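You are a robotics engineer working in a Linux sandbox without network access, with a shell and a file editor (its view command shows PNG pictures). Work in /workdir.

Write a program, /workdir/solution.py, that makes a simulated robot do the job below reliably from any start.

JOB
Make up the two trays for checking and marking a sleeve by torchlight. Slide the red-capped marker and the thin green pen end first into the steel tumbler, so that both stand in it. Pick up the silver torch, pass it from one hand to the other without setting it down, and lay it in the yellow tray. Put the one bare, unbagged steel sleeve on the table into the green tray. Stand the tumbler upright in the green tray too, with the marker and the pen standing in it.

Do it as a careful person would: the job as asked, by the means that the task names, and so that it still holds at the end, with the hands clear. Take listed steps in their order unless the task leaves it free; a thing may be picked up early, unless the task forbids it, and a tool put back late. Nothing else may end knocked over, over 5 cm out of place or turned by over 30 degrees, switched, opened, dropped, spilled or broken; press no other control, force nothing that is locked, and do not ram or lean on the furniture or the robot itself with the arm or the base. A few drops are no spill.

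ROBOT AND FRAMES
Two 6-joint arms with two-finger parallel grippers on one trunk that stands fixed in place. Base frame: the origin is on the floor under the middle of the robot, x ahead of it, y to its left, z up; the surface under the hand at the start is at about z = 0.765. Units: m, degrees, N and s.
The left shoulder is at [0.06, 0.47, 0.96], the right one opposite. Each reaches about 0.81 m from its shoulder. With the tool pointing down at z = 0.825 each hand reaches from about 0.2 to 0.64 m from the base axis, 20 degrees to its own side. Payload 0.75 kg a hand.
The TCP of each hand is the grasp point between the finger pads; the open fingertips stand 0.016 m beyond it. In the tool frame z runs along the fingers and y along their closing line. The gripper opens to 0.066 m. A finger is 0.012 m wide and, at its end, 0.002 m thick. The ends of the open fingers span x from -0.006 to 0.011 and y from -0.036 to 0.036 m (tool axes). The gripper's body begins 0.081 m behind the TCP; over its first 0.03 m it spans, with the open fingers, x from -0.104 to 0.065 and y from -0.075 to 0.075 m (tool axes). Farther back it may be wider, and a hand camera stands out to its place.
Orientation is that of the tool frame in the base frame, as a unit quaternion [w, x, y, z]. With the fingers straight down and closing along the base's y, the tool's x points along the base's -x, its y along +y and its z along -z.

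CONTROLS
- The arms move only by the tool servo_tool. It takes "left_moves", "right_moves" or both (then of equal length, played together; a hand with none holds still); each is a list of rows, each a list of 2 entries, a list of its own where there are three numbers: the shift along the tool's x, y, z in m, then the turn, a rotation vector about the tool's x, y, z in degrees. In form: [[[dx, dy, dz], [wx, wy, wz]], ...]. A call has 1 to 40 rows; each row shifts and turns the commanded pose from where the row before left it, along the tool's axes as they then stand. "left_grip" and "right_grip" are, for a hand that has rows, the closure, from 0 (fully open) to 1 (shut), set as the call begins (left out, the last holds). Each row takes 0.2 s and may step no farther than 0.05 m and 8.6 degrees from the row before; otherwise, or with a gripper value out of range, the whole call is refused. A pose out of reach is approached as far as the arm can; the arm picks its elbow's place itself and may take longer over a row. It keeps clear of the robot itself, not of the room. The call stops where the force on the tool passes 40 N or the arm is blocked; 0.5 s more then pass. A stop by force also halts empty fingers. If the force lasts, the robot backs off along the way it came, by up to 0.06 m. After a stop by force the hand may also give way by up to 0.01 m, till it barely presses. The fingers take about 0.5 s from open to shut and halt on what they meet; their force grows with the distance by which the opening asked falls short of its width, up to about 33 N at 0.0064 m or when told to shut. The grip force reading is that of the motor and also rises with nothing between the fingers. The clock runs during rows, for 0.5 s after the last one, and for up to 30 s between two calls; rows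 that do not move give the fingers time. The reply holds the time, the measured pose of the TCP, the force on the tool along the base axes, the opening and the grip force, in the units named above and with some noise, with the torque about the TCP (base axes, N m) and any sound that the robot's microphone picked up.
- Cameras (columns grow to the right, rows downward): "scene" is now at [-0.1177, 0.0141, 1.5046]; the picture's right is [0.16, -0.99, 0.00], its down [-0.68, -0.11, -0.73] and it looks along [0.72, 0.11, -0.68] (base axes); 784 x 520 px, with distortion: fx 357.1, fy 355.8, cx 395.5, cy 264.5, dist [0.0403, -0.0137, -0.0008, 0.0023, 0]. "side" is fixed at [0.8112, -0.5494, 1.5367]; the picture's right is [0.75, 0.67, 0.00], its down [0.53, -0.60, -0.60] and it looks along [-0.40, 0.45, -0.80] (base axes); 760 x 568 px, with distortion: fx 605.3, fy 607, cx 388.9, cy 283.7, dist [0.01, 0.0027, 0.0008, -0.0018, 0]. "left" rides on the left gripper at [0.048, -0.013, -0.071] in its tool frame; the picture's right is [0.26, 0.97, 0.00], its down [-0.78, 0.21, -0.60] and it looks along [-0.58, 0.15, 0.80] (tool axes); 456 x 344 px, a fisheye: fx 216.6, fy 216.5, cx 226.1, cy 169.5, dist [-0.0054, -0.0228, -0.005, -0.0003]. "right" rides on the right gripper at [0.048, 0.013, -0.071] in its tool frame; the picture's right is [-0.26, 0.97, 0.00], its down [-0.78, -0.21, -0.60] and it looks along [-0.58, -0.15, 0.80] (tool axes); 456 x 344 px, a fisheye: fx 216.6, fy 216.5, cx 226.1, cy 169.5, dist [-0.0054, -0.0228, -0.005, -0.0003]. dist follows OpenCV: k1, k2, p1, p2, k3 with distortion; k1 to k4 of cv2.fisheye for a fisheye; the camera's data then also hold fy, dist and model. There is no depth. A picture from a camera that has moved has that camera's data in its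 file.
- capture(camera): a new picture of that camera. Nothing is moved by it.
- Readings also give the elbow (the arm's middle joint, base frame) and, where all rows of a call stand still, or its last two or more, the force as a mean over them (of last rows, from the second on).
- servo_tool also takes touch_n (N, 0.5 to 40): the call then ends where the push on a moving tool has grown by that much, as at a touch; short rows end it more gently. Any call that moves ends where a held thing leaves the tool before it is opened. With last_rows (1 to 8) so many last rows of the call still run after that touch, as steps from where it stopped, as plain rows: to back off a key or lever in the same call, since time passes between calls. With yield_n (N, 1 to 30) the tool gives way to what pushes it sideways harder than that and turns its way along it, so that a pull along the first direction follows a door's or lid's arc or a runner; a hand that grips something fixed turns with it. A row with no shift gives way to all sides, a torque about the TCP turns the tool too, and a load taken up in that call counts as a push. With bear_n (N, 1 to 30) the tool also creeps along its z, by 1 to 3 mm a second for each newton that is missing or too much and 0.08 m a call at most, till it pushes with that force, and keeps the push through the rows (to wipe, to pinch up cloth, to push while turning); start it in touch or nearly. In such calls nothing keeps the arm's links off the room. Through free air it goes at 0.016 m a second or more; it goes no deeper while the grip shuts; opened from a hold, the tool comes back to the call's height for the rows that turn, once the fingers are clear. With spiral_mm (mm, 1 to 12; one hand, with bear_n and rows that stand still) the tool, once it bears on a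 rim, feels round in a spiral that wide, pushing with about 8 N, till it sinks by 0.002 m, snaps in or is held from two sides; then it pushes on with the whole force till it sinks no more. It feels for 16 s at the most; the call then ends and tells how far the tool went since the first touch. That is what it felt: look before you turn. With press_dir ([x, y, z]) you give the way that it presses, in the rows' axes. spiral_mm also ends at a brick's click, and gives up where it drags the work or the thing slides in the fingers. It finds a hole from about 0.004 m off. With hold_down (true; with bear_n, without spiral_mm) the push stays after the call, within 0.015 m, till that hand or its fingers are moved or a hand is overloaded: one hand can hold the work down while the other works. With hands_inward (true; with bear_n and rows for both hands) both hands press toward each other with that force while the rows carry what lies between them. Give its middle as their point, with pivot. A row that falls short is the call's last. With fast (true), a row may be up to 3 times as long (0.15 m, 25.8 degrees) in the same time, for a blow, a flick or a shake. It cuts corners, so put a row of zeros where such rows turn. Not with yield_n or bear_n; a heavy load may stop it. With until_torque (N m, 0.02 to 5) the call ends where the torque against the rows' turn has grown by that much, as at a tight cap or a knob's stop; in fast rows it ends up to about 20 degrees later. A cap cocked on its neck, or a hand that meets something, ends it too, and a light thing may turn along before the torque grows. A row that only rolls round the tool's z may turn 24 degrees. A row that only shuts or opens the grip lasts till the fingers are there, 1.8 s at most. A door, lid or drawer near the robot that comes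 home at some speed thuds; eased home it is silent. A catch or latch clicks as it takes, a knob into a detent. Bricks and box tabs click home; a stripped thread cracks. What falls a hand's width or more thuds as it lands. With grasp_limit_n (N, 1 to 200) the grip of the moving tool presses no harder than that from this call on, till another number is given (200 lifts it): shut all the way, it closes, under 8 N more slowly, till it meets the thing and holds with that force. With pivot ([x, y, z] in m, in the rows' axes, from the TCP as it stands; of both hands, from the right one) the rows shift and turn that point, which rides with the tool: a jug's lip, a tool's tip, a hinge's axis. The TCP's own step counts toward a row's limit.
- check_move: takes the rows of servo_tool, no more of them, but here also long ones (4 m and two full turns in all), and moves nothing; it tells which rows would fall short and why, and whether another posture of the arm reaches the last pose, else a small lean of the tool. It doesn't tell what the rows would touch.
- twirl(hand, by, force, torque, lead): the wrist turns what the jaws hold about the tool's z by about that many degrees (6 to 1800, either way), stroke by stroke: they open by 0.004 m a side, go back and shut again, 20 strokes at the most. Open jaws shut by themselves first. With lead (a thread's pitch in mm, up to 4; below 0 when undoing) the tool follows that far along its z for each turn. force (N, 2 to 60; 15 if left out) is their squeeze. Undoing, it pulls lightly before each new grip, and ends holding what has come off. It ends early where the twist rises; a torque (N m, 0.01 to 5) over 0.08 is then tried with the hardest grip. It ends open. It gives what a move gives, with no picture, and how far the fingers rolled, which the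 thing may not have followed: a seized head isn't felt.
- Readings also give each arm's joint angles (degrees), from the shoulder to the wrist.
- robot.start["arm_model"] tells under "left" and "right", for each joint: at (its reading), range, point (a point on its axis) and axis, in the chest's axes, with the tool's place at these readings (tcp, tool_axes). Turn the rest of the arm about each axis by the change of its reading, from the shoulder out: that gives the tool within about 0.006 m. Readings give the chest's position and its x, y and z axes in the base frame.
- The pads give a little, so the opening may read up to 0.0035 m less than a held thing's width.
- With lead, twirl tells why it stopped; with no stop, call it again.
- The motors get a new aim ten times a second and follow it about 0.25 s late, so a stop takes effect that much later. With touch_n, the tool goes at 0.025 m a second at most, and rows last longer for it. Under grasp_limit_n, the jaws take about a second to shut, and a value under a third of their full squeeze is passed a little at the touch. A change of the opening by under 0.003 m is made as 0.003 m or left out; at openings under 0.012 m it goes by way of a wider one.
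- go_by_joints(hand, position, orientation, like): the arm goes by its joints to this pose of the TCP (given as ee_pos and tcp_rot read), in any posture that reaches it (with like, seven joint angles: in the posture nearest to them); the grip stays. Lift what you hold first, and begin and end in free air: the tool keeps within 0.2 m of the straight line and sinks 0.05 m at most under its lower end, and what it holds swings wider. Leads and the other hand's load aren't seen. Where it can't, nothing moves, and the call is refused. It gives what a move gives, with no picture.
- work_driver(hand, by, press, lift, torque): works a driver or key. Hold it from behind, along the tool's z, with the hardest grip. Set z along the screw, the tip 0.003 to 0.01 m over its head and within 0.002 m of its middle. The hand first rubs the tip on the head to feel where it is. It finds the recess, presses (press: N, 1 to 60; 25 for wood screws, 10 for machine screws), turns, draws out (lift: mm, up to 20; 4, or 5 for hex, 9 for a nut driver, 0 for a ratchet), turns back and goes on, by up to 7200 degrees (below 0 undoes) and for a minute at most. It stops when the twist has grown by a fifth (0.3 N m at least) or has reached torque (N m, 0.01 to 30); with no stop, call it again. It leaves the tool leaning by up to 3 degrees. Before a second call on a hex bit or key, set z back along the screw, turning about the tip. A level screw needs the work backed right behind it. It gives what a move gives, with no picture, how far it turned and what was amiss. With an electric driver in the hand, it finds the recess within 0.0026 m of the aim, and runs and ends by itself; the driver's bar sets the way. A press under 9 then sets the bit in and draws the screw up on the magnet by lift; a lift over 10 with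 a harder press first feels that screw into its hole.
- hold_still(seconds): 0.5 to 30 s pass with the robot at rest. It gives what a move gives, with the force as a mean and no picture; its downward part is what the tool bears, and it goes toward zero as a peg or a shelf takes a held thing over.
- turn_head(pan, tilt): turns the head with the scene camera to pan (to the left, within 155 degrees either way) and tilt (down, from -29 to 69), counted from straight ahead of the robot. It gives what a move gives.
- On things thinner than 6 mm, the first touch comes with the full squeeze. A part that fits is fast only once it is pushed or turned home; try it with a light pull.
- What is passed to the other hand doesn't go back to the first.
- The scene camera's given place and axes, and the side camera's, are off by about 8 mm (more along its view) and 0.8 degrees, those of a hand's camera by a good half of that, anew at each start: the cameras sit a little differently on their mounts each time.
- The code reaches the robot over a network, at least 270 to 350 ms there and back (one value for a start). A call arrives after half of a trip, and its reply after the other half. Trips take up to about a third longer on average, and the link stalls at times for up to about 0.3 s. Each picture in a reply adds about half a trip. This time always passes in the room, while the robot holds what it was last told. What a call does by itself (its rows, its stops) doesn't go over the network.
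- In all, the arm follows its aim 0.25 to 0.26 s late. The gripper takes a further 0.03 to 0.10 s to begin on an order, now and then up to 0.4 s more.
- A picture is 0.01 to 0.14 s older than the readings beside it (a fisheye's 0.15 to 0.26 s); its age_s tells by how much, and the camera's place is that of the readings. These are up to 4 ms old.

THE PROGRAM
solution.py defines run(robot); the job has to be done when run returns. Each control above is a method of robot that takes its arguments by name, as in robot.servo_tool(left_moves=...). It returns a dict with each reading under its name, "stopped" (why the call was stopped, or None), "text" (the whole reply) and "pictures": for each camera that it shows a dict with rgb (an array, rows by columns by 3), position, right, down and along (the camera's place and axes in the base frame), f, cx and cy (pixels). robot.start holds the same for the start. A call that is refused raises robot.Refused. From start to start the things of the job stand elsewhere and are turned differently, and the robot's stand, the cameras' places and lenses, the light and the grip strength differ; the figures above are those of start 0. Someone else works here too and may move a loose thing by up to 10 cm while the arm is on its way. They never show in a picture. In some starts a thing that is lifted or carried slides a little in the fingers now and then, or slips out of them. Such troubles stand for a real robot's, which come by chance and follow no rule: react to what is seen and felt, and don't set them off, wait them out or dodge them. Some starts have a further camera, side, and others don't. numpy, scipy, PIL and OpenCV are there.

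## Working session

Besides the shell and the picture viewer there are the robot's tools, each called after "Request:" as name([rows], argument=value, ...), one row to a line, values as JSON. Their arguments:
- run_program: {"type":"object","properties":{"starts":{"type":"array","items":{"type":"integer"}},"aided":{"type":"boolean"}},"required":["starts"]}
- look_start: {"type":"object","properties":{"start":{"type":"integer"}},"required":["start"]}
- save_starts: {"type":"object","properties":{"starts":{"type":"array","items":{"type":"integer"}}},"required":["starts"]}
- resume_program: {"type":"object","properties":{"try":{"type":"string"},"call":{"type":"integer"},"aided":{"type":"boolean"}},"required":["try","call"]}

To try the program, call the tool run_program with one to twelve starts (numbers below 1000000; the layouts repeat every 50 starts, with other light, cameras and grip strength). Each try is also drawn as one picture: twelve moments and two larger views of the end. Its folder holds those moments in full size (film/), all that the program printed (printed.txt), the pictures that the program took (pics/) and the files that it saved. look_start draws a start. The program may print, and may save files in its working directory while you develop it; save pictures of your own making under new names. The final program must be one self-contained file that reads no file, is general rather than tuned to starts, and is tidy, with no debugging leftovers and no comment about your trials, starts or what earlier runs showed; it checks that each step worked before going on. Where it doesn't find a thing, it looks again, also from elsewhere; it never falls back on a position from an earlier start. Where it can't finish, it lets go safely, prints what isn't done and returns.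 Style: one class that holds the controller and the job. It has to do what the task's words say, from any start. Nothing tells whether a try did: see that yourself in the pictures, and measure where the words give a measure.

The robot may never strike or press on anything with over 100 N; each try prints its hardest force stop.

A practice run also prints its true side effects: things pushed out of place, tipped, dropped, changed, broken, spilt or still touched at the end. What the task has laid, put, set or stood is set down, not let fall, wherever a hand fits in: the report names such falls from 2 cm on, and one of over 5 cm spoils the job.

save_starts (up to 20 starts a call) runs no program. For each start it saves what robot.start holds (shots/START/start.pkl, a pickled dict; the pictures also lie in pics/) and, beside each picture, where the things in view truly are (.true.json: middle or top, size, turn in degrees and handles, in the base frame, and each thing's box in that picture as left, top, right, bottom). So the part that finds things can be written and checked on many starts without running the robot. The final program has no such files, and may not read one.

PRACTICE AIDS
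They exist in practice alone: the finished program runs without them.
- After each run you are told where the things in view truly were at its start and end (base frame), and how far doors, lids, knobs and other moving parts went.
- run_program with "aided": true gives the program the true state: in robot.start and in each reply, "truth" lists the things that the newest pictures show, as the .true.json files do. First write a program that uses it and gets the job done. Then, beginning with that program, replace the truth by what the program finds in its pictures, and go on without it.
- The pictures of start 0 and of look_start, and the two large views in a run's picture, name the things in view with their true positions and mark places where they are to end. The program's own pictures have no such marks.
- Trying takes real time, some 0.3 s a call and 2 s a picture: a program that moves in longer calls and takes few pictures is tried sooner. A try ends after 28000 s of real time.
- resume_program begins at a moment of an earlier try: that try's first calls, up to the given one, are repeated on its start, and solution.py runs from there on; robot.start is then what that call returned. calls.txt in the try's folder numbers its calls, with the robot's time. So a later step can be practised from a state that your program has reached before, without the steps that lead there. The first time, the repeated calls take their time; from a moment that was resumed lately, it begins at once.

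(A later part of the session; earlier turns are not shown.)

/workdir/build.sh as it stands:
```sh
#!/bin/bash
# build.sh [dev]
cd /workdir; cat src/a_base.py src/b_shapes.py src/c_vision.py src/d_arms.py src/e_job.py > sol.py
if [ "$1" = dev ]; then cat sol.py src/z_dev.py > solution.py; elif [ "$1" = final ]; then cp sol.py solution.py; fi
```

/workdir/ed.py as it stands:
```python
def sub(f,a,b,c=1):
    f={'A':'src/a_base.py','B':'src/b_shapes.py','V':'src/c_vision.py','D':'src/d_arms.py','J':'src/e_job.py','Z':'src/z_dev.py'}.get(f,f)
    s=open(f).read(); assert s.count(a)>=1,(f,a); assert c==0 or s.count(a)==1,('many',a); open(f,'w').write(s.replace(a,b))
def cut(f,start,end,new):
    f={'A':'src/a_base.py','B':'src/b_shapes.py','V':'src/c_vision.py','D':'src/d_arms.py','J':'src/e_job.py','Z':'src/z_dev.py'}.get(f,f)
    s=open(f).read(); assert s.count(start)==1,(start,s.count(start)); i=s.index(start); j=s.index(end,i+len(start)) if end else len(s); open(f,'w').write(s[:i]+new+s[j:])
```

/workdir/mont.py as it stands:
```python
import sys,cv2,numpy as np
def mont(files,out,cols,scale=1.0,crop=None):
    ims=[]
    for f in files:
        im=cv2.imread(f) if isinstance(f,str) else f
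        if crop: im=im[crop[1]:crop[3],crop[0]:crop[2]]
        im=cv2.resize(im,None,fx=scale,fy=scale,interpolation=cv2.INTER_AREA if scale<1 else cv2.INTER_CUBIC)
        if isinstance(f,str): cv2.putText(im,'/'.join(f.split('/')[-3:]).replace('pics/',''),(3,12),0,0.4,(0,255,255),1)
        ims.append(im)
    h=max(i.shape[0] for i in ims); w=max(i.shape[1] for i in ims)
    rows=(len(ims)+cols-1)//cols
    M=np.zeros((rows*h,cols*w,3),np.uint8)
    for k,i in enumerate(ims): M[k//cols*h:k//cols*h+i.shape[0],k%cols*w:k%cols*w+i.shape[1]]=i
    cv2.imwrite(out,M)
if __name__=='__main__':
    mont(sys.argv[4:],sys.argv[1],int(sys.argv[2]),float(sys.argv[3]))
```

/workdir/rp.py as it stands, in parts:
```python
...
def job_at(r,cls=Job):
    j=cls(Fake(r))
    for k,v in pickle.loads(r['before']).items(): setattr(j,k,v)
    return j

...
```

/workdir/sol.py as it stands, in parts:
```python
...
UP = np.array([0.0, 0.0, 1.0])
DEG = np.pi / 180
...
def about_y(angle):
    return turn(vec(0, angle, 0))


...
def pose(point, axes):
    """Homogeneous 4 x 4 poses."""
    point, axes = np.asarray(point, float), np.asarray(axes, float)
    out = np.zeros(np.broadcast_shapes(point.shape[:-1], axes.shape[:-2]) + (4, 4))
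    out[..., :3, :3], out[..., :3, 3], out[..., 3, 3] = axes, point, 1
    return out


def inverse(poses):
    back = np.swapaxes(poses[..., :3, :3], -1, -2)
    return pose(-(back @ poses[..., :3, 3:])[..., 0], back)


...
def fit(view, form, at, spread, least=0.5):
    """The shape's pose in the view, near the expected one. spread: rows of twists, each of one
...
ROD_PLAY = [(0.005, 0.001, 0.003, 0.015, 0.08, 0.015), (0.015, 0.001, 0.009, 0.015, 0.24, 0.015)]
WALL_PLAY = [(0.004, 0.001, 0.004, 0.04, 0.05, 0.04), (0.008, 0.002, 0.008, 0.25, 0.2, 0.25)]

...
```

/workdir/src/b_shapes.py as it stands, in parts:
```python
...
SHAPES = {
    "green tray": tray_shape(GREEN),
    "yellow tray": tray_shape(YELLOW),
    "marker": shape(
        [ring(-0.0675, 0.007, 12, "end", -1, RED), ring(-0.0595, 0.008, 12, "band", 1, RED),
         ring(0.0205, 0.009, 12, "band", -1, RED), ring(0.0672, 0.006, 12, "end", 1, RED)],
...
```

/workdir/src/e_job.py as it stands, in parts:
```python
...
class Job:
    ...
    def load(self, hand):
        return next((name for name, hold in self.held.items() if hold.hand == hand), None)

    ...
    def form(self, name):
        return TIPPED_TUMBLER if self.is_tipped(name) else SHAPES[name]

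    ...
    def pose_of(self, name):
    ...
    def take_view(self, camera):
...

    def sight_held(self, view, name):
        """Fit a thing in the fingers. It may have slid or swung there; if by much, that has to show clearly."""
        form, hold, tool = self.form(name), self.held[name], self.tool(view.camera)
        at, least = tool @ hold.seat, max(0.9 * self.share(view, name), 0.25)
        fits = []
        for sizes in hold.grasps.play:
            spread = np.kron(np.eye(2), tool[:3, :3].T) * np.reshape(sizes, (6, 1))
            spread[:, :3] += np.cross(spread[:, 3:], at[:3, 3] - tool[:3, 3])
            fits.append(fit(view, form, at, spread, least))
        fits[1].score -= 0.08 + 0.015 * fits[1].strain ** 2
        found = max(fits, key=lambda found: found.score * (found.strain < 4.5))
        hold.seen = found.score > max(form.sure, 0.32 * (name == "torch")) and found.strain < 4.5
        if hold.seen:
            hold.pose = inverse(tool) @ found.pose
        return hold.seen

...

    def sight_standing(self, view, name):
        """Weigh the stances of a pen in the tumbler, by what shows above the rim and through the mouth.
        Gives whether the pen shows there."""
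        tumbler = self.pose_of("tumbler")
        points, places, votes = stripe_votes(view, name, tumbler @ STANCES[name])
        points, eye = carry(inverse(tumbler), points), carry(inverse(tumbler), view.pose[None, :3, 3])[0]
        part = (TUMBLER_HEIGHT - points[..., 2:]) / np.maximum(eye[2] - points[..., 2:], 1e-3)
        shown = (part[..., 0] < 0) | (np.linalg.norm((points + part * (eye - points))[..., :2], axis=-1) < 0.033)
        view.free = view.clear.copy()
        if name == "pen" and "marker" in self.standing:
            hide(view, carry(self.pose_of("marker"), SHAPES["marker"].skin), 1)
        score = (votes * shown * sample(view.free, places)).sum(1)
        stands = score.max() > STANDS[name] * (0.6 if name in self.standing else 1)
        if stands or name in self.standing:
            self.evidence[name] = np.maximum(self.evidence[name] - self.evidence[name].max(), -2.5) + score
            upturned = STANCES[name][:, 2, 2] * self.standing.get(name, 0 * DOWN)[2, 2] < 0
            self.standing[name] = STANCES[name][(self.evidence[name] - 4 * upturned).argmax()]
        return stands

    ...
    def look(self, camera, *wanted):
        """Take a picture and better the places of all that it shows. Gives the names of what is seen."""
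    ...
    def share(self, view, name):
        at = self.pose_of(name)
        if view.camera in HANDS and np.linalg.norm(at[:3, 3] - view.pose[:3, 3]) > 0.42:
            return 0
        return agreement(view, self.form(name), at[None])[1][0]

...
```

```bash
cd /workdir && grep -v "marker\|pen \|sleeve\|green tray" runs/022_start67/log.txt | cut -c1-260 | head -60; ls runs/022_start67/*.jpg | head -5; python mont.py v/a.png 3 0.5 $(ls runs/022_start67/*.jpg | head -6)
```

```text
[75] LOOK right () d [2.9, 0.2, 5.6] e [0.5, -4.0, 3.2]
[75]      yellow tray MISS [(0.82, 0.65, 4.6)]  est-true [7.4, -3.1, 0.5] tilt 0
[75]      torch MISS [(0.17, 0.39, 2.7), (0.22, 0.36, 1.6)]  est-true [-2.6, -3.4, 33.5] tilt 105 held [32.1, -0.4, 6.5] axis [0.969, -0.011, 0.246]
[75] seen False
[76] slide right [0.422, -0.281, 0.956] err [-1.5, 0.2, -10.6] [-0.3, 1.1, 0.3] q [6.0, 9.0, 118.0, 61.0, 59.0, 73.0] F [-1.8, 1.2, -13.7] w 0.0253 21.4
[76] ===== torch 12 1 211.2
[77] travel right [0.28, -0.47, 1.06] err [-0.1, -0.5, 3.0] [0.3, -1.1, -0.1] q [-0.0, -27.0, 117.0, 0.0, 89.0, 5.0] F [3.5, 2.1, -8.4] w 0.0255 20.9
[78] LOOK scene ('yellow tray',) d [-13.8, 3.5, 0.8] e [-0.4, -0.4, -0.1]
[78]      yellow tray ok [(0.83, 1.0, 0.8)]  
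[78]      tumbler ok [(0.61, 1.0, 0.5)]  est-true [5.0, 1.2, -0.5] tilt 0
[79] SWUNG? torch True [-0.09, 0.01, -1.0] [0.278, -0.47, 1.033] {'name': 'torch', 'centre': [0.27, -0.466, 1.03], 'size': [0.167, 0.044, 0.044], 'yaw': -10.0, 'tilt': 87, 'foot_top_z': [0.943, 1.117], 'handles': [[0.263, -0.47, 1.052]]}
[80] travel right [0.499, -0.45, 0.93] err [-4.4, 1.6, -8.0] [0.2, 1.0, -0.5] q [3.0, 19.0, 91.0, 0.0, 70.0, 8.0] F [-17.3, -1.9, -3.8] w 0.0253 21.1
[81] slide right [0.499, -0.45, 0.88] err [3.4, -0.6, 1.8] [-0.2, -0.1, 0.4] q [3.0, 23.0, 94.0, -0.0, 63.0, 7.0] F [3.4, 1.1, 7.8] w 0.0253 21.1
[82] slide right [0.468, -0.45, 0.872] err [0.8, -1.0, 3.5] [0.3, -0.4, -0.0] q [3.0, 18.0, 103.0, 0.0, 58.0, 7.0] F [16.2, 0.7, -0.4] w 0.025 20.9
[83] slide right [0.433, -0.45, 0.851] err [1.5, -0.8, -2.6] [0.1, -0.1, -0.3] q [3.0, 16.0, 113.0, -0.0, 51.0, 8.0] F [-4.5, 0.0, 0.2] w 0.0 17.0
[83] RECOVER the right hand was stopped in row 7 (right hand): the held thing left the tool; the commanded pose is now the measured one
[84] grip right 0.02 -> 0.02 0.1 F [-4.5, -0.5, -0.7]
[85] slide right [0.435, -0.451, 0.898] err [-2.0, -0.4, -2.0] [-0.2, 0.6, 0.1] q [3.0, 11.0, 110.0, -0.0, 60.0, 8.0] F [-3.6, -0.1, -9.9] w 0.02 0.0
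[86] travel right [0.28, -0.47, 1.06] err [0.2, 0.3, 2.3] [0.0, -1.2, -0.1] q [0.0, -27.0, 117.0, -0.0, 89.0, 5.0] F [11.4, 2.3, 5.9] w 0.02 0.0
[87] grip right 0.066 -> 0.0655 0.0 F [10.3, -0.5, 7.4]
[88] LOOK scene ('torch', 'yellow tray') d [-14.5, 4.3, 0.4] e [-0.4, -0.5, -0.1]
[88]      yellow tray ok [(0.83, 1.0, 0.8)]  
[88]      tumbler ok [(0.61, 1.0, 0.6)]  est-true [5.1, 1.3, -0.5] tilt 0
[88]      torch ok [(0.16, 1.0, 1.8), (0.26, 1.0, 1.7), (0.19, 1.0, 0.8), (0.28, 1.0, 0.3)]  est-true [0.4, -2.2, -0.3] tilt 72
[88] plan_pick right torch yellow tray (1.62, 'gap', 0.052, 'z', [0.05, 0.01, -1.0], 'x', [-0.99, -0.14, -0.05])
[88] plan_pick right torch yellow tray (1.62, 'gap', 0.052, 'z', [0.05, 0.01, -1.0], 'x', [-0.99, -0.14, -0.05])
[89] travel right [0.385, -0.444, 0.935] err [0.4, 1.7, -3.0] [0.0, 0.9, -0.1] q [5.0, -2.0, 118.0, 0.0, 61.0, 2.0] F [3.2, -0.5, 6.9] w 0.0655 0.1
[90] LOOK right ('torch',) d [-0.8, -0.6, 2.6] e [0.1, 0.7, 5.1]
[90]      torch ok [(0.32, 1.0, 2.4)]  est-true [1.7, -3.9, -0.3] tilt 72
[90] plan_pick right torch yellow tray (1.37, 'gap', 0.052, 'z', [0.05, 0.0, -1.0], 'x', [-1.0, -0.06, -0.05])
[91] travel right [0.391, -0.446, 0.85] err [-0.3, -2.1, 0.5] [0.2, 0.0, 0.4] q [4.0, 7.0, 125.0, -0.0, 44.0, 5.0] F [4.2, 1.1, 6.3] w 0.0655 0.1
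[92] LOOK right ('torch',) d [0.3, -0.7, 0.1] e [-0.1, 0.9, 5.0]
[92]      torch ok [(0.4, 0.95, 1.5)]  est-true [-0.7, -4.1, -0.3] tilt 72
[92] plan_pick right torch yellow tray (1.27, 'gap', 0.052, 'z', [0.05, 0.0, -1.0], 'x', [-1.0, -0.05, -0.05])
[93] grip right 0.052 -> 0.0515 0.0 F [-0.5, -1.6, 3.1]
[94] travel right [0.429, -0.446, 0.855] err [-0.3, 1.8, -0.6] [0.2, 0.3, -0.0] q [4.0, 12.0, 116.0, -0.0, 48.0, 7.0] F [-14.7, -1.6, 0.1] w 0.0515 0.0
[95] slide right [0.43, -0.446, 0.821] err [1.8, 0.2, 1.5] [-0.3, -0.3, 0.2] q [4.0, 17.0, 118.0, -1.0, 42.0, 7.0] F [4.2, 0.1, 6.9] w 0.0515 0.1
[96] slide right [0.432, -0.446, 0.786] err [-2.0, 1.2, -1.8] [0.1, 0.1, 0.2] q [4.0, 22.0, 119.0, -0.0, 35.0, 7.0] F [0.8, -0.2, 5.6] w 0.0515 0.1
[96] pressed right [0.432, -0.446, 0.786] err [-2.0, 1.2, -1.8] [0.1, 0.1, 0.2] q [4.0, 22.0, 119.0, -0.0, 35.0, 7.0] F [0.8, -0.2, 5.6] w 0.0515 0.1
[97] grip right 0 -> 0.0262 20.9 F [-7.1, -2.1, 4.7]
[98] slide right [0.43, -0.445, 0.834] err [-1.7, -1.0, -0.6] [0.1, 0.7, 0.5] q [4.0, 15.0, 117.0, -0.0, 45.0, 6.0] F [-3.4, 0.7, -12.0] w 0.0262 21.0
[99] LOOK right () d [0.3, -0.9, 0.1] e [-0.0, 0.9, 5.0]
[99]      torch ok [(0.48, 0.46, 1.2), (0.42, 0.5, 3.1)]  est-true [-3.5, -3.8, 1.5] tilt 72 held [18.0, 0.2, -2.2] axis [-1.0, -0.001, -0.013]
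[100] travel right [0.597, -0.276, 0.905] err [-0.5, -1.2, -3.4] [-0.3, 0.1, -0.2] q [10.0, 31.0, 84.0, 42.0, 45.0, -93.0] F [-18.2, -3.8, -1.4] w 0.0262 21.0
[101] LOOK right ('yellow tray', 'torch') d [2.9, -1.2, 1.3] e [-1.1, -2.3, 4.2]
[101]      yellow tray ok [(0.76, 0.48, 1.7)]  est-true [3.5, -3.4, 0.5] tilt 0
[101]      torch ok [(0.49, 0.46, 1.5), (0.45, 0.57, 3.3)]  est-true [5.1, -7.1, 1.6] tilt 88 held [18.2, 0.1, -3.4] axis [-1.0, 0.0, 0.002]
[102] travel right [0.542, -0.154, 0.864] err [0.8, 0.2, 0.9] [-0.0, 0.1, -0.0] q [31.0, 39.0, 71.0, 11.0, 54.0, -52.0] F [-18.6, -11.9, -1.0] w 0.0262 21.3
[103] GONE? yellow tray False 0.29 [(0.92, 0.5)]
[104] slide right [0.542, -0.154, 0.822] err [2.4, 0.4, 1.1] [-0.1, -0.2, -0.1] q [31.0, 43.0, 73.0, 11.0, 48.0, -53.0] F [4.6, 2.2, 3.2] w 0.0262 21.1
[105] slide right [0.539, -0.178, 0.82] err [-1.1, 0.4, -5.0] [-0.2, 0.1, 0.2] q [29.0, 40.0, 79.0, 13.0, 45.0, -57.0] F [21.0, 12.5, -7.2] w 0.0262 21.0
[106] slide right [0.54, -0.171, 0.782] err [1.3, -1.7, 6.5] [0.7, -0.5, -0.1] q [33.0, 48.0, 68.0, -3.0, 55.0, -44.0] F [-20.1, -13.9, 2.0] w 0.0262 21.0
[107] pressed right [0.54, -0.171, 0.785] err [1.7, -1.2, 5.3] [0.4, -0.4, -0.0] q [33.0, 48.0, 68.0, -3.0, 56.0, -44.0] F [-7.7, -4.8, -0.2] w 0.0262 20.7
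[108] grip right 0.052 -> 0.0522 0.0 F [-10.1, -6.5, 0.1]
[109] slide right [0.532, -0.176, 0.86] err [0.2, -1.3, 0.2] [0.4, 0.1, -0.3] q [33.0, 40.0, 69.0, -2.0, 62.0, -44.0] F [2.5, 1.8, -7.0] w 0.0522 0.1
[110] travel right [0.28, -0.47, 1.06] err [-2.2, -1.5, 6.9] [0.6, -2.1, 0.1] q [-1.0, -29.0, 116.0, 0.0, 90.0, 4.0] F [10.0, 0.9, 5.5] w 0.0522 0.0
[111] grip right 0.066 -> 0.066 0.1 F [6.7, -0.3, 2.8]
[112] LOOK scene ('torch', 'yellow tray') d [-15.8, 4.5, 0.3] e [-0.4, -0.5, -0.2]
[112]      yellow tray ok [(0.8, 0.89, 1.5)]  
[112]      tumbler ok [(0.62, 1.0, 0.6)]  est-true [3.4, 0.2, -0.5] tilt 0
runs/022_start67/o075_right.jpg
runs/022_start67/o078_scene.jpg
runs/022_start67/o079_scene.jpg
runs/022_start67/o088_scene.jpg
runs/022_start67/o090_right.jpg
```

View /workdir/v/a.png

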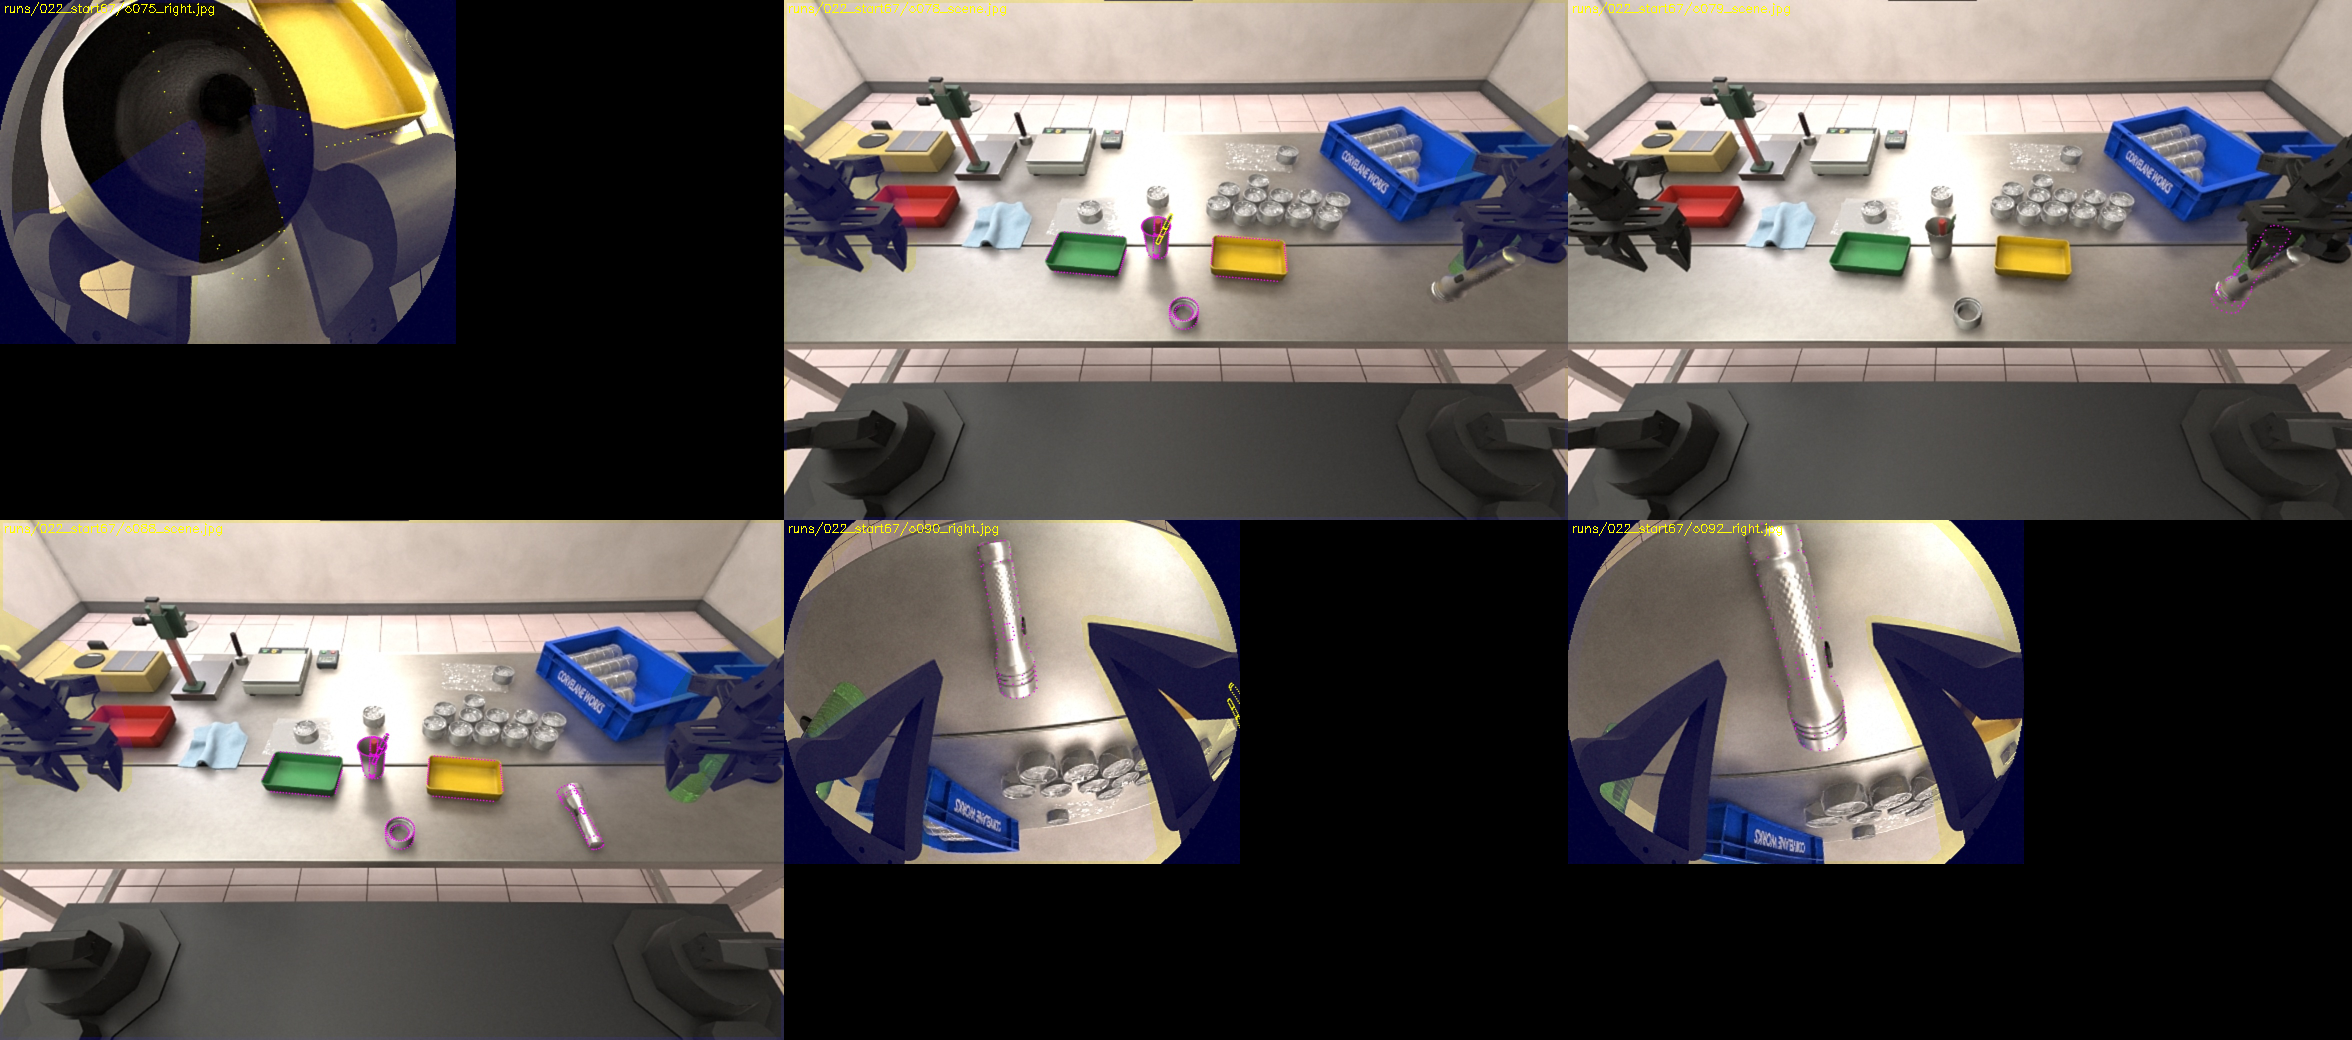

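```bash
cd /workdir && cat > p4.py <<'EOF'
from ed import *
cut('J','    def sight_held(self, view, name):','    def sight_standing','''    def fit_held(self, view, name, seat, play, least):
        """Fit a held thing near that seat in the tool's frame, with that play about the tool's origin."""
        tool = self.tool(self.held[name].hand)
        spread = np.kron(np.eye(2), tool[:3, :3].T) * np.reshape(play, (6, 1))
        spread[:, :3] += np.cross(spread[:, 3:], tool[:3, :3] @ seat[:3, 3])
        found = fit(view, self.form(name), tool @ seat, spread, least)
        return Record(seat=inverse(tool) @ found.pose, score=found.score * (found.strain < 4.5), strain=found.strain)

    def sight_held(self, view, name):
        """Fit a thing in the fingers. It may have slid or swung there; if by much, that has to show clearly."""
        hold, least = self.held[name], max(0.9 * self.share(view, name), 0.25)
        settled, slipped = (self.fit_held(view, name, hold.seat, play, least) for play in hold.grasps.play)
        slipped.score -= 0.08 + 0.015 * slipped.strain ** 2
        found = max(settled, slipped, key=lambda found: found.score)
        hold.seen = found.score > (0.32 if name == "torch" else self.form(name).sure)
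        if hold.seen:
            hold.pose = found.seat
        return hold.seen

    def has_swung(self, name):
        """Look with the head whether a rod has swung about the pads, too far for the camera of its hand."""
        hold, view = self.held[name], self.take_view("scene")
        seats = pose(0 * UP, about_y(np.arange(10) * 36 * DEG)) @ hold.seat
        fits = [self.fit_held(view, name, seat, SWING_PLAY, 0.7) for seat in seats]
        found = max(fits, key=lambda found: found.score)
        swung = found.score > fits[0].score + 0.05
        if swung:
            hold.pose = found.seat
        return swung

''')
sub('D','''WALL_PLAY = [''','''SWING_PLAY = (0.006, 0.006, 0.006, 0.08, 0.2, 0.08)
WALL_PLAY = [''')
EOF
python p4.py && ./build.sh && cat > t3.py <<'EOF'
from rp import *
d='runs/022_start67'
R=pickle.load(open(d+'/rec.pkl','rb')); r=R[1]; F=sorted(glob.glob(d+'/pics/*scene.png')); print(F[:4])
for f in F[1:3]:
    r['file']=f; j=job_at(r); j.look('scene','yellow tray'); h=j.held['torch']; v=j.take_view('scene')
    print([round(float(j.fit_held(v,'torch',s,SWING_PLAY,.7).score),2) for s in pose(0 * UP, about_y(np.arange(10) * 36 * DEG)) @ h.seat])
    print(j.has_swung('torch'),j.pose_of('torch')[:3,2:].T.round(3))
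EOF
python t3.py
```

```text
['runs/022_start67/pics/101_scene.png', 'runs/022_start67/pics/102_scene.png', 'runs/022_start67/pics/112_scene.png', 'runs/022_start67/pics/139_scene.png']
[0.05, 0.1, 0.1, 0.06, 0.05, 0.06, 0.09, 0.28, 0.21, 0.15]
True [[ 0.3  -0.01 -0.95]
 [ 0.27 -0.48  1.03]]
[0.04, 0.03, 0.09, 0.1, 0.15, 0.11, 0.13, 0.09, 0.07, 0.03]
True [[ 0.6  -0.04  0.8 ]
 [ 0.31 -0.47  1.09]]
```

```bash
cd /workdir && python - <<'EOF'
from ed import *
sub('J','swung = found.score > fits[0].score + 0.05','swung = found.score > max(fits[0].score + 0.05, SHAPES[name].sought.sure)')
EOF
./build.sh dev; python mock.py "range(20,24)" | cut -c1-200
```

```text
20 Rmar 3 | Rpen 7 | Ltor 0 | Rtor 3 h41 | Lsle 2 h59 | Rtum>M 10 | Ltum 0 h94 |  q 6 2 tumbler
21 Rmar 3 | Rpen 3 | Ltor 0 | Rtor 4 h63 | Rsle>M 1 | Lsle 6 h59 | Rtum>M 10 | Ltum 3 h59 |  q 7 2 tumbler
22 Rmar 2 | Rpen 3 | Ltor 0 | Rtor 3 h57 | Lsle 0 h59 | Ltum 5 h59 |  q 7 1 marker
23 Rmar 2 | Rpen 3 | Ltor 0 | Rtor 4 h41 | Lsle 2 h59 | Rtum>M 7 | Ltum 1 h59 |  q 6 1 pen
```

Request:
run_program(starts=[77,78,79,80,81,82,83,85,86,87,88,89], aided=true)

```text
start 77: the program ran to its end; ended at 378 s after 147 calls; force stops 0; side effects: none; picture: runs/023_start77/film.png
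truly, at the start (base frame, m): marker pen middle [0.467, -0.146, 0.774], turned -75.0 degrees; tumbler top [0.58, 0.051, 0.769], turned -86.0 degrees; pen middle [0.357, -0.14, 0.77], turned -83.0 degrees; torch middle [0.335, 0.19, 0.787], turned 107.0 degrees; yellow sample tray top [0.57, -0.2, 0.767], turned 90.0 degrees; bare steel sleeve middle [0.379, 0.017, 0.782], turned 58.0 degrees; green bore-ok tray top [0.545, 0.224, 0.767], turned -91.0 degrees; steel tumbler middle [0.58, 0.051, 0.814], turned -86.0 degrees; green bore-ok tray middle [0.545, 0.224, 0.782], turned -91.0 degrees; bagged steel sleeve middle [0.715, 0.26, 0.785], turned 130.0 degrees; milky bag middle [0.716, 0.278, 0.767]; milky bag middle [0.719, 0.268, 0.766]; yellow sample tray middle [0.57, -0.2, 0.782], turned 90.0 degrees
truly, at the end (base frame, m): marker pen middle [0.55, 0.256, 0.838], turned -169.0 degrees; tumbler top [0.539, 0.259, 0.773], turned -140.0 degrees; pen middle [0.557, 0.269, 0.841], turned -142.0 degrees; torch middle [0.575, -0.209, 0.787], turned 92.0 degrees; yellow sample tray top [0.57, -0.207, 0.767], turned 90.0 degrees; bare steel sleeve middle [0.548, 0.18, 0.786], turned 91.0 degrees; green bore-ok tray top [0.545, 0.224, 0.767], turned -91.0 degrees; steel tumbler middle [0.539, 0.259, 0.818], turned -140.0 degrees; green water bottle middle [0.5, -0.72, 0.891], turned 90.0 degrees
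Done: both trays are made up.

start 78: the program ran to its end; ended at 447 s after 174 calls; force stops 0; side effects: none; picture: runs/023_start78/film.png
truly, at the start (base frame, m): marker pen middle [0.441, -0.21, 0.774], turned -90.0 degrees; tumbler top [0.625, -0.083, 0.769], turned 1.0 degrees; pen middle [0.374, -0.253, 0.77], turned -88.0 degrees; torch middle [0.409, 0.115, 0.787], turned 51.0 degrees; yellow sample tray top [0.609, -0.257, 0.767], turned 88.0 degrees; bare steel sleeve middle [0.412, -0.085, 0.782], turned -83.0 degrees; green bore-ok tray top [0.61, 0.17, 0.767], turned 90.0 degrees; steel tumbler middle [0.625, -0.083, 0.814], turned 1.0 degrees; green bore-ok tray middle [0.61, 0.17, 0.782], turned 90.0 degrees; yellow sample tray middle [0.609, -0.257, 0.782], turned 88.0 degrees
truly, at the end (base frame, m): marker pen middle [0.622, 0.202, 0.837], turned 0.0 degrees; tumbler top [0.612, 0.208, 0.773], turned -52.0 degrees; pen middle [0.617, 0.222, 0.837], turned -58.0 degrees; torch middle [0.615, -0.267, 0.787], turned 90.0 degrees; yellow sample tray top [0.609, -0.263, 0.767], turned 87.0 degrees; bare steel sleeve middle [0.614, 0.125, 0.786], turned -36.0 degrees; green bore-ok tray top [0.61, 0.17, 0.767], turned 90.0 degrees; steel tumbler middle [0.612, 0.208, 0.818], turned -52.0 degrees; green water bottle middle [0.55, -0.77, 0.891], turned 90.0 degrees
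Setback: the right hand closed to 0.012 m on the tumbler.
Done: both trays are made up.

start 79: the program ran to its end; ended at 507 s after 202 calls; force stops 1, the hardest at 40 N; side effects: sample tray was pushed out of place; picture: runs/023_start79/film.png
truly, at the start (base frame, m): marker pen middle [0.342, -0.144, 0.774], turned -102.0 degrees; tumbler top [0.543, -0.051, 0.769], turned -126.0 degrees; pen middle [0.398, -0.321, 0.77], turned 11.0 degrees; torch middle [0.363, 0.155, 0.787], turned 54.0 degrees; yellow sample tray top [0.562, -0.259, 0.767], turned 99.0 degrees; bare steel sleeve middle [0.421, -0.047, 0.782], turned 163.0 degrees; green bore-ok tray top [0.541, 0.137, 0.767], turned -84.0 degrees; steel tumbler middle [0.543, -0.051, 0.814], turned -126.0 degrees; green bore-ok tray middle [0.541, 0.137, 0.782], turned -84.0 degrees; yellow sample tray middle [0.562, -0.259, 0.782], turned 99.0 degrees
truly, at the end (base frame, m): marker pen middle [0.564, 0.16, 0.841], turned -27.0 degrees; tumbler top [0.55, 0.168, 0.773], turned -144.0 degrees; pen middle [0.548, 0.155, 0.835], turned -85.0 degrees; torch middle [0.662, -0.233, 0.787], turned 86.0 degrees; yellow sample tray top [0.636, -0.231, 0.767], turned 84.0 degrees; bare steel sleeve middle [0.547, 0.094, 0.786], turned -167.0 degrees; green bore-ok tray top [0.541, 0.137, 0.767], turned -84.0 degrees; steel tumbler middle [0.55, 0.168, 0.818], turned -144.0 degrees; lid middle [0.5, -0.77, 1.013], turned 90.0 degrees; green water bottle middle [0.5, -0.77, 0.891], turned 90.0 degrees
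Setback: the right hand does not see the marker and the tumbler as it expects.
Setback: the right hand does not see the torch and the yellow tray as it expects.
Setback: the torch has not come down where it should.
Setback: the left hand was stopped in row 3 (left hand): the force on the tool passed its limit at 40 N (the readings are from after the stop); the commanded pose is now the measured one.
Done: both trays are made up.

start 80: the program ran to its end; ended at 431 s after 171 calls; force stops 0; side effects: none; picture: runs/023_start80/film.png
truly, at the start (base frame, m): marker pen middle [0.431, -0.276, 0.774], turned -95.0 degrees; tumbler top [0.537, 0.034, 0.769], turned -40.0 degrees; pen middle [0.332, -0.159, 0.77], turned 74.0 degrees; torch middle [0.364, 0.197, 0.787], turned -177.0 degrees; yellow sample tray top [0.553, -0.216, 0.767], turned -108.0 degrees; bare steel sleeve middle [0.371, 0.031, 0.782], turned 60.0 degrees; green bore-ok tray top [0.56, 0.22, 0.767], turned 90.0 degrees; steel tumbler middle [0.537, 0.034, 0.814], turned -40.0 degrees; yellow sample tray middle [0.553, -0.216, 0.782], turned -108.0 degrees; green bore-ok tray middle [0.56, 0.22, 0.782], turned 90.0 degrees
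truly, at the end (base frame, m): marker pen middle [0.582, 0.274, 0.84], turned 26.0 degrees; tumbler top [0.566, 0.266, 0.773], turned -6.0 degrees; pen middle [0.544, 0.267, 0.843], turned 0.0 degrees; torch middle [0.553, -0.226, 0.787], turned 76.0 degrees; yellow sample tray top [0.55, -0.224, 0.767], turned -107.0 degrees; bare steel sleeve middle [0.562, 0.176, 0.786], turned 48.0 degrees; green bore-ok tray top [0.56, 0.22, 0.767], turned 90.0 degrees; steel tumbler middle [0.566, 0.266, 0.818], turned -6.0 degrees; lid middle [0.5, -0.72, 1.013], turned 90.0 degrees; green water bottle middle [0.5, -0.72, 0.891], turned 90.0 degrees
Setback: the right hand closed to 0.000 m on the pen.
Setback: the left hand closed to 0.012 m on the tumbler.
Done: both trays are made up.

start 81: the program ran to its end; ended at 346 s after 141 calls; force stops 0; side effects: none; picture: runs/023_start81/film.png
truly, at the start (base frame, m): marker pen middle [0.473, -0.487, 0.774], turned -92.0 degrees; tumbler top [0.632, -0.31, 0.769], turned -18.0 degrees; pen middle [0.362, -0.526, 0.77], turned 108.0 degrees; torch middle [0.348, -0.084, 0.787], turned 107.0 degrees; yellow sample tray top [0.57, -0.5, 0.767], turned 90.0 degrees; bare steel sleeve middle [0.346, -0.304, 0.782], turned 69.0 degrees; green bore-ok tray top [0.526, -0.058, 0.767], turned 88.0 degrees; steel tumbler middle [0.632, -0.31, 0.814], turned -18.0 degrees; green bore-ok tray middle [0.526, -0.058, 0.782], turned 88.0 degrees; yellow sample tray middle [0.57, -0.5, 0.782], turned 90.0 degrees
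truly, at the end (base frame, m): marker pen middle [0.544, -0.001, 0.84], turned 60.0 degrees; tumbler top [0.53, -0.012, 0.773], turned -9.0 degrees; pen middle [0.518, 0.007, 0.843], turned -64.0 degrees; torch middle [0.569, -0.493, 0.787], turned -84.0 degrees; yellow sample tray top [0.566, -0.498, 0.767], turned 91.0 degrees; bare steel sleeve middle [0.525, -0.099, 0.786], turned -89.0 degrees; green bore-ok tray top [0.526, -0.058, 0.767], turned 88.0 degrees; steel tumbler middle [0.53, -0.012, 0.818], turned -9.0 degrees; yellow sample tray middle [0.566, -0.498, 0.782], turned 91.0 degrees
Done: both trays are made up.

start 82: the program ran to its end; ended at 461 s after 187 calls; force stops 0; side effects: none; picture: runs/023_start82/film.png
truly, at the start (base frame, m): marker pen middle [0.425, -0.257, 0.774], turned -92.0 degrees; tumbler top [0.653, -0.102, 0.769], turned -4.0 degrees; pen middle [0.324, -0.289, 0.77], turned 76.0 degrees; torch middle [0.376, 0.041, 0.787], turned -171.0 degrees; yellow sample tray top [0.54, -0.283, 0.767], turned 107.0 degrees; bare steel sleeve middle [0.353, -0.112, 0.782], turned -126.0 degrees; green bore-ok tray top [0.56, 0.12, 0.767], turned 90.0 degrees; steel tumbler middle [0.653, -0.102, 0.814], turned -4.0 degrees; green bore-ok tray middle [0.56, 0.12, 0.782], turned 90.0 degrees; yellow sample tray middle [0.54, -0.283, 0.782], turned 107.0 degrees
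truly, at the end (base frame, m): marker pen middle [0.548, 0.153, 0.839], turned -96.0 degrees; tumbler top [0.564, 0.161, 0.773], turned -159.0 degrees; pen middle [0.563, 0.147, 0.835], turned -119.0 degrees; torch middle [0.537, -0.27, 0.787], turned -70.0 degrees; yellow sample tray top [0.537, -0.276, 0.767], turned 107.0 degrees; bare steel sleeve middle [0.56, 0.079, 0.786], turned -89.0 degrees; green bore-ok tray top [0.56, 0.12, 0.767], turned 90.0 degrees; steel tumbler middle [0.564, 0.161, 0.818], turned -159.0 degrees; lid middle [0.5, -0.82, 1.013], turned 90.0 degrees; yellow sample tray middle [0.537, -0.276, 0.782], turned 107.0 degrees
Setback: the right hand closed to 0.017 m on the tumbler.
Done: both trays are made up.

start 83: the program ran to its end; ended at 484 s after 192 calls; force stops 0; side effects: none; picture: runs/023_start83/film.png
truly, at the start (base frame, m): marker pen middle [0.435, -0.093, 0.774], turned 47.0 degrees; tumbler top [0.646, 0.248, 0.769], turned 13.0 degrees; pen middle [0.355, 0.047, 0.77], turned 157.0 degrees; torch middle [0.41, 0.344, 0.787], turned 135.0 degrees; yellow sample tray top [0.57, 0.0, 0.767], turned 90.0 degrees; bare steel sleeve middle [0.355, 0.173, 0.782], turned -107.0 degrees; green bore-ok tray top [0.56, 0.42, 0.767], turned 90.0 degrees; steel tumbler middle [0.646, 0.248, 0.814], turned 13.0 degrees; yellow sample tray middle [0.57, 0.0, 0.782], turned 90.0 degrees; green bore-ok tray middle [0.56, 0.42, 0.782], turned 90.0 degrees; bagged steel sleeve middle [0.715, 0.46, 0.785], turned 130.0 degrees; bagged steel sleeve middle [0.713, -0.065, 0.783], turned 112.0 degrees; bagged steel sleeve middle [0.713, 0.011, 0.783], turned -172.0 degrees; bagged steel sleeve middle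 [0.703, -0.145, 0.783], turned 34.0 degrees; milky bag middle [0.716, 0.478, 0.767]; milky bag middle [0.719, 0.468, 0.766]
truly, at the end (base frame, m): marker pen middle [0.543, 0.468, 0.84], turned -141.0 degrees; tumbler top [0.562, 0.466, 0.773], turned 37.0 degrees; pen middle [0.554, 0.458, 0.835], turned -144.0 degrees; torch middle [0.589, -0.007, 0.787], turned 92.0 degrees; yellow sample tray top [0.568, -0.006, 0.767], turned 89.0 degrees; bare steel sleeve middle [0.56, 0.377, 0.786], turned -77.0 degrees; green bore-ok tray top [0.56, 0.42, 0.767], turned 90.0 degrees; steel tumbler middle [0.562, 0.466, 0.818], turned 37.0 degrees; lid middle [0.5, -0.52, 1.013], turned 90.0 degrees; green water bottle middle [0.5, -0.52, 0.891], turned 90.0 degrees; green bore-ok tray middle [0.56, 0.42, 0.782], turned 90.0 degrees
Setback: the left hand closed to 0.013 m on the tumbler.
Done: both trays are made up.

start 85: the program ran to its end; ended at 460 s after 183 calls; force stops 0; side effects: none; picture: runs/023_start85/film.png
truly, at the start (base frame, m): marker pen middle [0.414, -0.266, 0.774], turned -82.0 degrees; tumbler top [0.525, -0.068, 0.769], turned 10.0 degrees; pen middle [0.348, -0.236, 0.77], turned 71.0 degrees; torch middle [0.414, 0.119, 0.787], turned 111.0 degrees; yellow sample tray top [0.519, -0.27, 0.767], turned 81.0 degrees; bare steel sleeve middle [0.333, -0.034, 0.782], turned -60.0 degrees; green bore-ok tray top [0.56, 0.17, 0.767], turned 90.0 degrees; steel tumbler middle [0.525, -0.068, 0.814], turned 10.0 degrees; yellow sample tray middle [0.519, -0.27, 0.782], turned 81.0 degrees; green bore-ok tray middle [0.56, 0.17, 0.782], turned 90.0 degrees
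truly, at the end (base frame, m): marker pen middle [0.577, 0.133, 0.84], turned -112.0 degrees; tumbler top [0.562, 0.127, 0.773], turned 105.0 degrees; pen middle [0.553, 0.142, 0.838], turned 160.0 degrees; torch middle [0.524, -0.278, 0.787], turned 84.0 degrees; yellow sample tray top [0.526, -0.276, 0.767], turned 82.0 degrees; bare steel sleeve middle [0.564, 0.21, 0.786], turned -16.0 degrees; green bore-ok tray top [0.56, 0.17, 0.767], turned 90.0 degrees; steel tumbler middle [0.562, 0.127, 0.818], turned 105.0 degrees; lid middle [0.5, -0.77, 1.013], turned 90.0 degrees; green water bottle middle [0.5, -0.77, 0.891], turned 90.0 degrees; yellow sample tray middle [0.526, -0.276, 0.782], turned 82.0 degrees
Setback: the left hand was stopped in row 11 (left hand): the held thing left the tool; the commanded pose is now the measured one.
Done: both trays are made up.

start 86: the program ran to its end; ended at 374 s after 145 calls; force stops 0; side effects: none; picture: runs/023_start86/film.png
truly, at the start (base frame, m): marker pen middle [0.42, -0.16, 0.774], turned 90.0 degrees; tumbler top [0.49, -0.003, 0.769], turned -86.0 degrees; pen middle [0.345, -0.24, 0.77], turned 110.0 degrees; torch middle [0.36, 0.177, 0.787], turned 93.0 degrees; yellow sample tray top [0.512, -0.223, 0.767], turned 86.0 degrees; bare steel sleeve middle [0.391, -0.005, 0.782], turned 152.0 degrees; green bore-ok tray top [0.553, 0.204, 0.767], turned -93.0 degrees; steel tumbler middle [0.49, -0.003, 0.814], turned -86.0 degrees; yellow sample tray middle [0.512, -0.223, 0.782], turned 86.0 degrees; green bore-ok tray middle [0.553, 0.204, 0.782], turned -93.0 degrees
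truly, at the end (base frame, m): marker pen middle [0.573, 0.253, 0.839], turned 94.0 degrees; tumbler top [0.563, 0.242, 0.773], turned -38.0 degrees; pen middle [0.552, 0.237, 0.836], turned 56.0 degrees; torch middle [0.514, -0.232, 0.787], turned 89.0 degrees; yellow sample tray top [0.508, -0.227, 0.767], turned 85.0 degrees; bare steel sleeve middle [0.552, 0.161, 0.786], turned -180.0 degrees; green bore-ok tray top [0.553, 0.204, 0.767], turned -93.0 degrees; steel tumbler middle [0.563, 0.242, 0.818], turned -38.0 degrees; green water bottle middle [0.5, -0.72, 0.891], turned 90.0 degrees; yellow sample tray middle [0.508, -0.227, 0.782], turned 85.0 degrees
Done: both trays are made up.

start 87: the program ran to its end; ended at 354 s after 139 calls; force stops 0; side effects: none; picture: runs/023_start87/film.png
truly, at the start (base frame, m): marker pen middle [0.414, -0.243, 0.774], turned 102.0 degrees; tumbler top [0.57, -0.006, 0.769], turned -48.0 degrees; pen middle [0.337, -0.041, 0.77], turned -94.0 degrees; torch middle [0.371, 0.253, 0.787], turned -90.0 degrees; yellow sample tray top [0.526, -0.185, 0.767], turned 95.0 degrees; bare steel sleeve middle [0.41, 0.02, 0.782], turned -85.0 degrees; green bore-ok tray top [0.554, 0.173, 0.767], turned -96.0 degrees; steel tumbler middle [0.57, -0.006, 0.814], turned -48.0 degrees; green bore-ok tray middle [0.554, 0.173, 0.782], turned -96.0 degrees; yellow sample tray middle [0.526, -0.185, 0.782], turned 95.0 degrees; bagged steel sleeve middle [0.715, 0.26, 0.785], turned 130.0 degrees; milky bag middle [0.716, 0.278, 0.767]; milky bag middle [0.719, 0.268, 0.766]
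truly, at the end (base frame, m): marker pen middle [0.56, 0.118, 0.84], turned -89.0 degrees; tumbler top [0.553, 0.132, 0.773], turned 18.0 degrees; pen middle [0.544, 0.112, 0.842], turned 94.0 degrees; torch middle [0.528, -0.175, 0.786], turned 93.0 degrees; yellow sample tray top [0.526, -0.182, 0.767], turned 95.0 degrees; bare steel sleeve middle [0.562, 0.213, 0.786], turned -63.0 degrees; green bore-ok tray top [0.554, 0.173, 0.767], turned -96.0 degrees; steel tumbler middle [0.553, 0.132, 0.818], turned 18.0 degrees; green water bottle middle [0.5, -0.72, 0.891], turned 90.0 degrees
Done: both trays are made up.

start 88: the program ran to its end; ended at 442 s after 175 calls; force stops 0; side effects: none; picture: runs/023_start88/film.png
truly, at the start (base frame, m): marker pen middle [0.437, -0.076, 0.774], turned 79.0 degrees; tumbler top [0.644, 0.107, 0.769], turned -61.0 degrees; pen middle [0.377, -0.101, 0.77], turned 99.0 degrees; torch middle [0.368, 0.31, 0.787], turned -121.0 degrees; yellow sample tray top [0.559, -0.107, 0.767], turned 102.0 degrees; bare steel sleeve middle [0.368, 0.093, 0.782], turned -156.0 degrees; green bore-ok tray top [0.56, 0.32, 0.767], turned 90.0 degrees; steel tumbler middle [0.644, 0.107, 0.814], turned -61.0 degrees; yellow sample tray middle [0.559, -0.107, 0.782], turned 102.0 degrees; green bore-ok tray middle [0.56, 0.32, 0.782], turned 90.0 degrees; bagged steel sleeve middle [0.713, -0.089, 0.783], turned -172.0 degrees; bagged steel sleeve middle [0.713, -0.165, 0.783], turned 112.0 degrees
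truly, at the end (base frame, m): marker pen middle [0.567, 0.295, 0.84], turned 107.0 degrees; tumbler top [0.568, 0.282, 0.773], turned -16.0 degrees; pen middle [0.549, 0.276, 0.841], turned -130.0 degrees; torch middle [0.579, -0.116, 0.787], turned 104.0 degrees; yellow sample tray top [0.559, -0.115, 0.767], turned 101.0 degrees; bare steel sleeve middle [0.562, 0.364, 0.786], turned -120.0 degrees; green bore-ok tray top [0.56, 0.32, 0.767], turned 90.0 degrees; steel tumbler middle [0.568, 0.282, 0.818], turned -16.0 degrees; lid middle [0.5, -0.62, 1.013], turned 90.0 degrees; green water bottle middle [0.5, -0.62, 0.891], turned 90.0 degrees; green bore-ok tray middle [0.56, 0.32, 0.782], turned 90.0 degrees
Setback: the left hand closed to 0.011 m on the tumbler.
Done: both trays are made up.

start 89: the program ran to its end; ended at 458 s after 191 calls; force stops 0; side effects: none; picture: runs/023_start89/film.png
truly, at the start (base frame, m): marker pen middle [0.45, -0.047, 0.774], turned -96.0 degrees; tumbler top [0.626, 0.213, 0.769], turned -57.0 degrees; pen middle [0.313, 0.162, 0.77], turned -85.0 degrees; torch middle [0.463, 0.43, 0.787], turned -90.0 degrees; yellow sample tray top [0.57, 0.0, 0.767], turned 90.0 degrees; bare steel sleeve middle [0.438, 0.213, 0.782], turned 36.0 degrees; green bore-ok tray top [0.56, 0.42, 0.767], turned 90.0 degrees; steel tumbler middle [0.626, 0.213, 0.814], turned -57.0 degrees; yellow sample tray middle [0.57, 0.0, 0.782], turned 90.0 degrees; green bore-ok tray middle [0.56, 0.42, 0.782], turned 90.0 degrees; bagged steel sleeve middle [0.713, 0.011, 0.783], turned -172.0 degrees; bagged steel sleeve middle [0.713, -0.065, 0.783], turned 112.0 degrees; bagged steel sleeve middle [0.703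, -0.145, 0.783], turned 34.0 degrees; bagged steel sleeve middle [0.74, 0.085, 0.783], turned -70.0 degrees; bagged steel sleeve middle [0.715, 0.46, 0.785], turned 130.0 degrees; bagged steel sleeve middle [0.69, -0.225, 0.783], turned 53.0 degrees
truly, at the end (base frame, m): marker pen middle [0.577, 0.386, 0.84], turned -136.0 degrees; tumbler top [0.563, 0.378, 0.773], turned -17.0 degrees; pen middle [0.546, 0.376, 0.837], turned -131.0 degrees; torch middle [0.595, -0.007, 0.789], turned 98.0 degrees; yellow sample tray top [0.567, -0.006, 0.767], turned 89.0 degrees; bare steel sleeve middle [0.562, 0.462, 0.786], turned 81.0 degrees; green bore-ok tray top [0.56, 0.42, 0.767], turned 90.0 degrees; steel tumbler middle [0.563, 0.378, 0.818], turned -17.0 degrees; lid middle [0.5, -0.52, 1.013], turned 90.0 degrees; green water bottle middle [0.5, -0.52, 0.891], turned 90.0 degrees; green bore-ok tray middle [0.56, 0.42, 0.782], turned 90.0 degrees
Not done: the pen is not seen in the tumbler.
```

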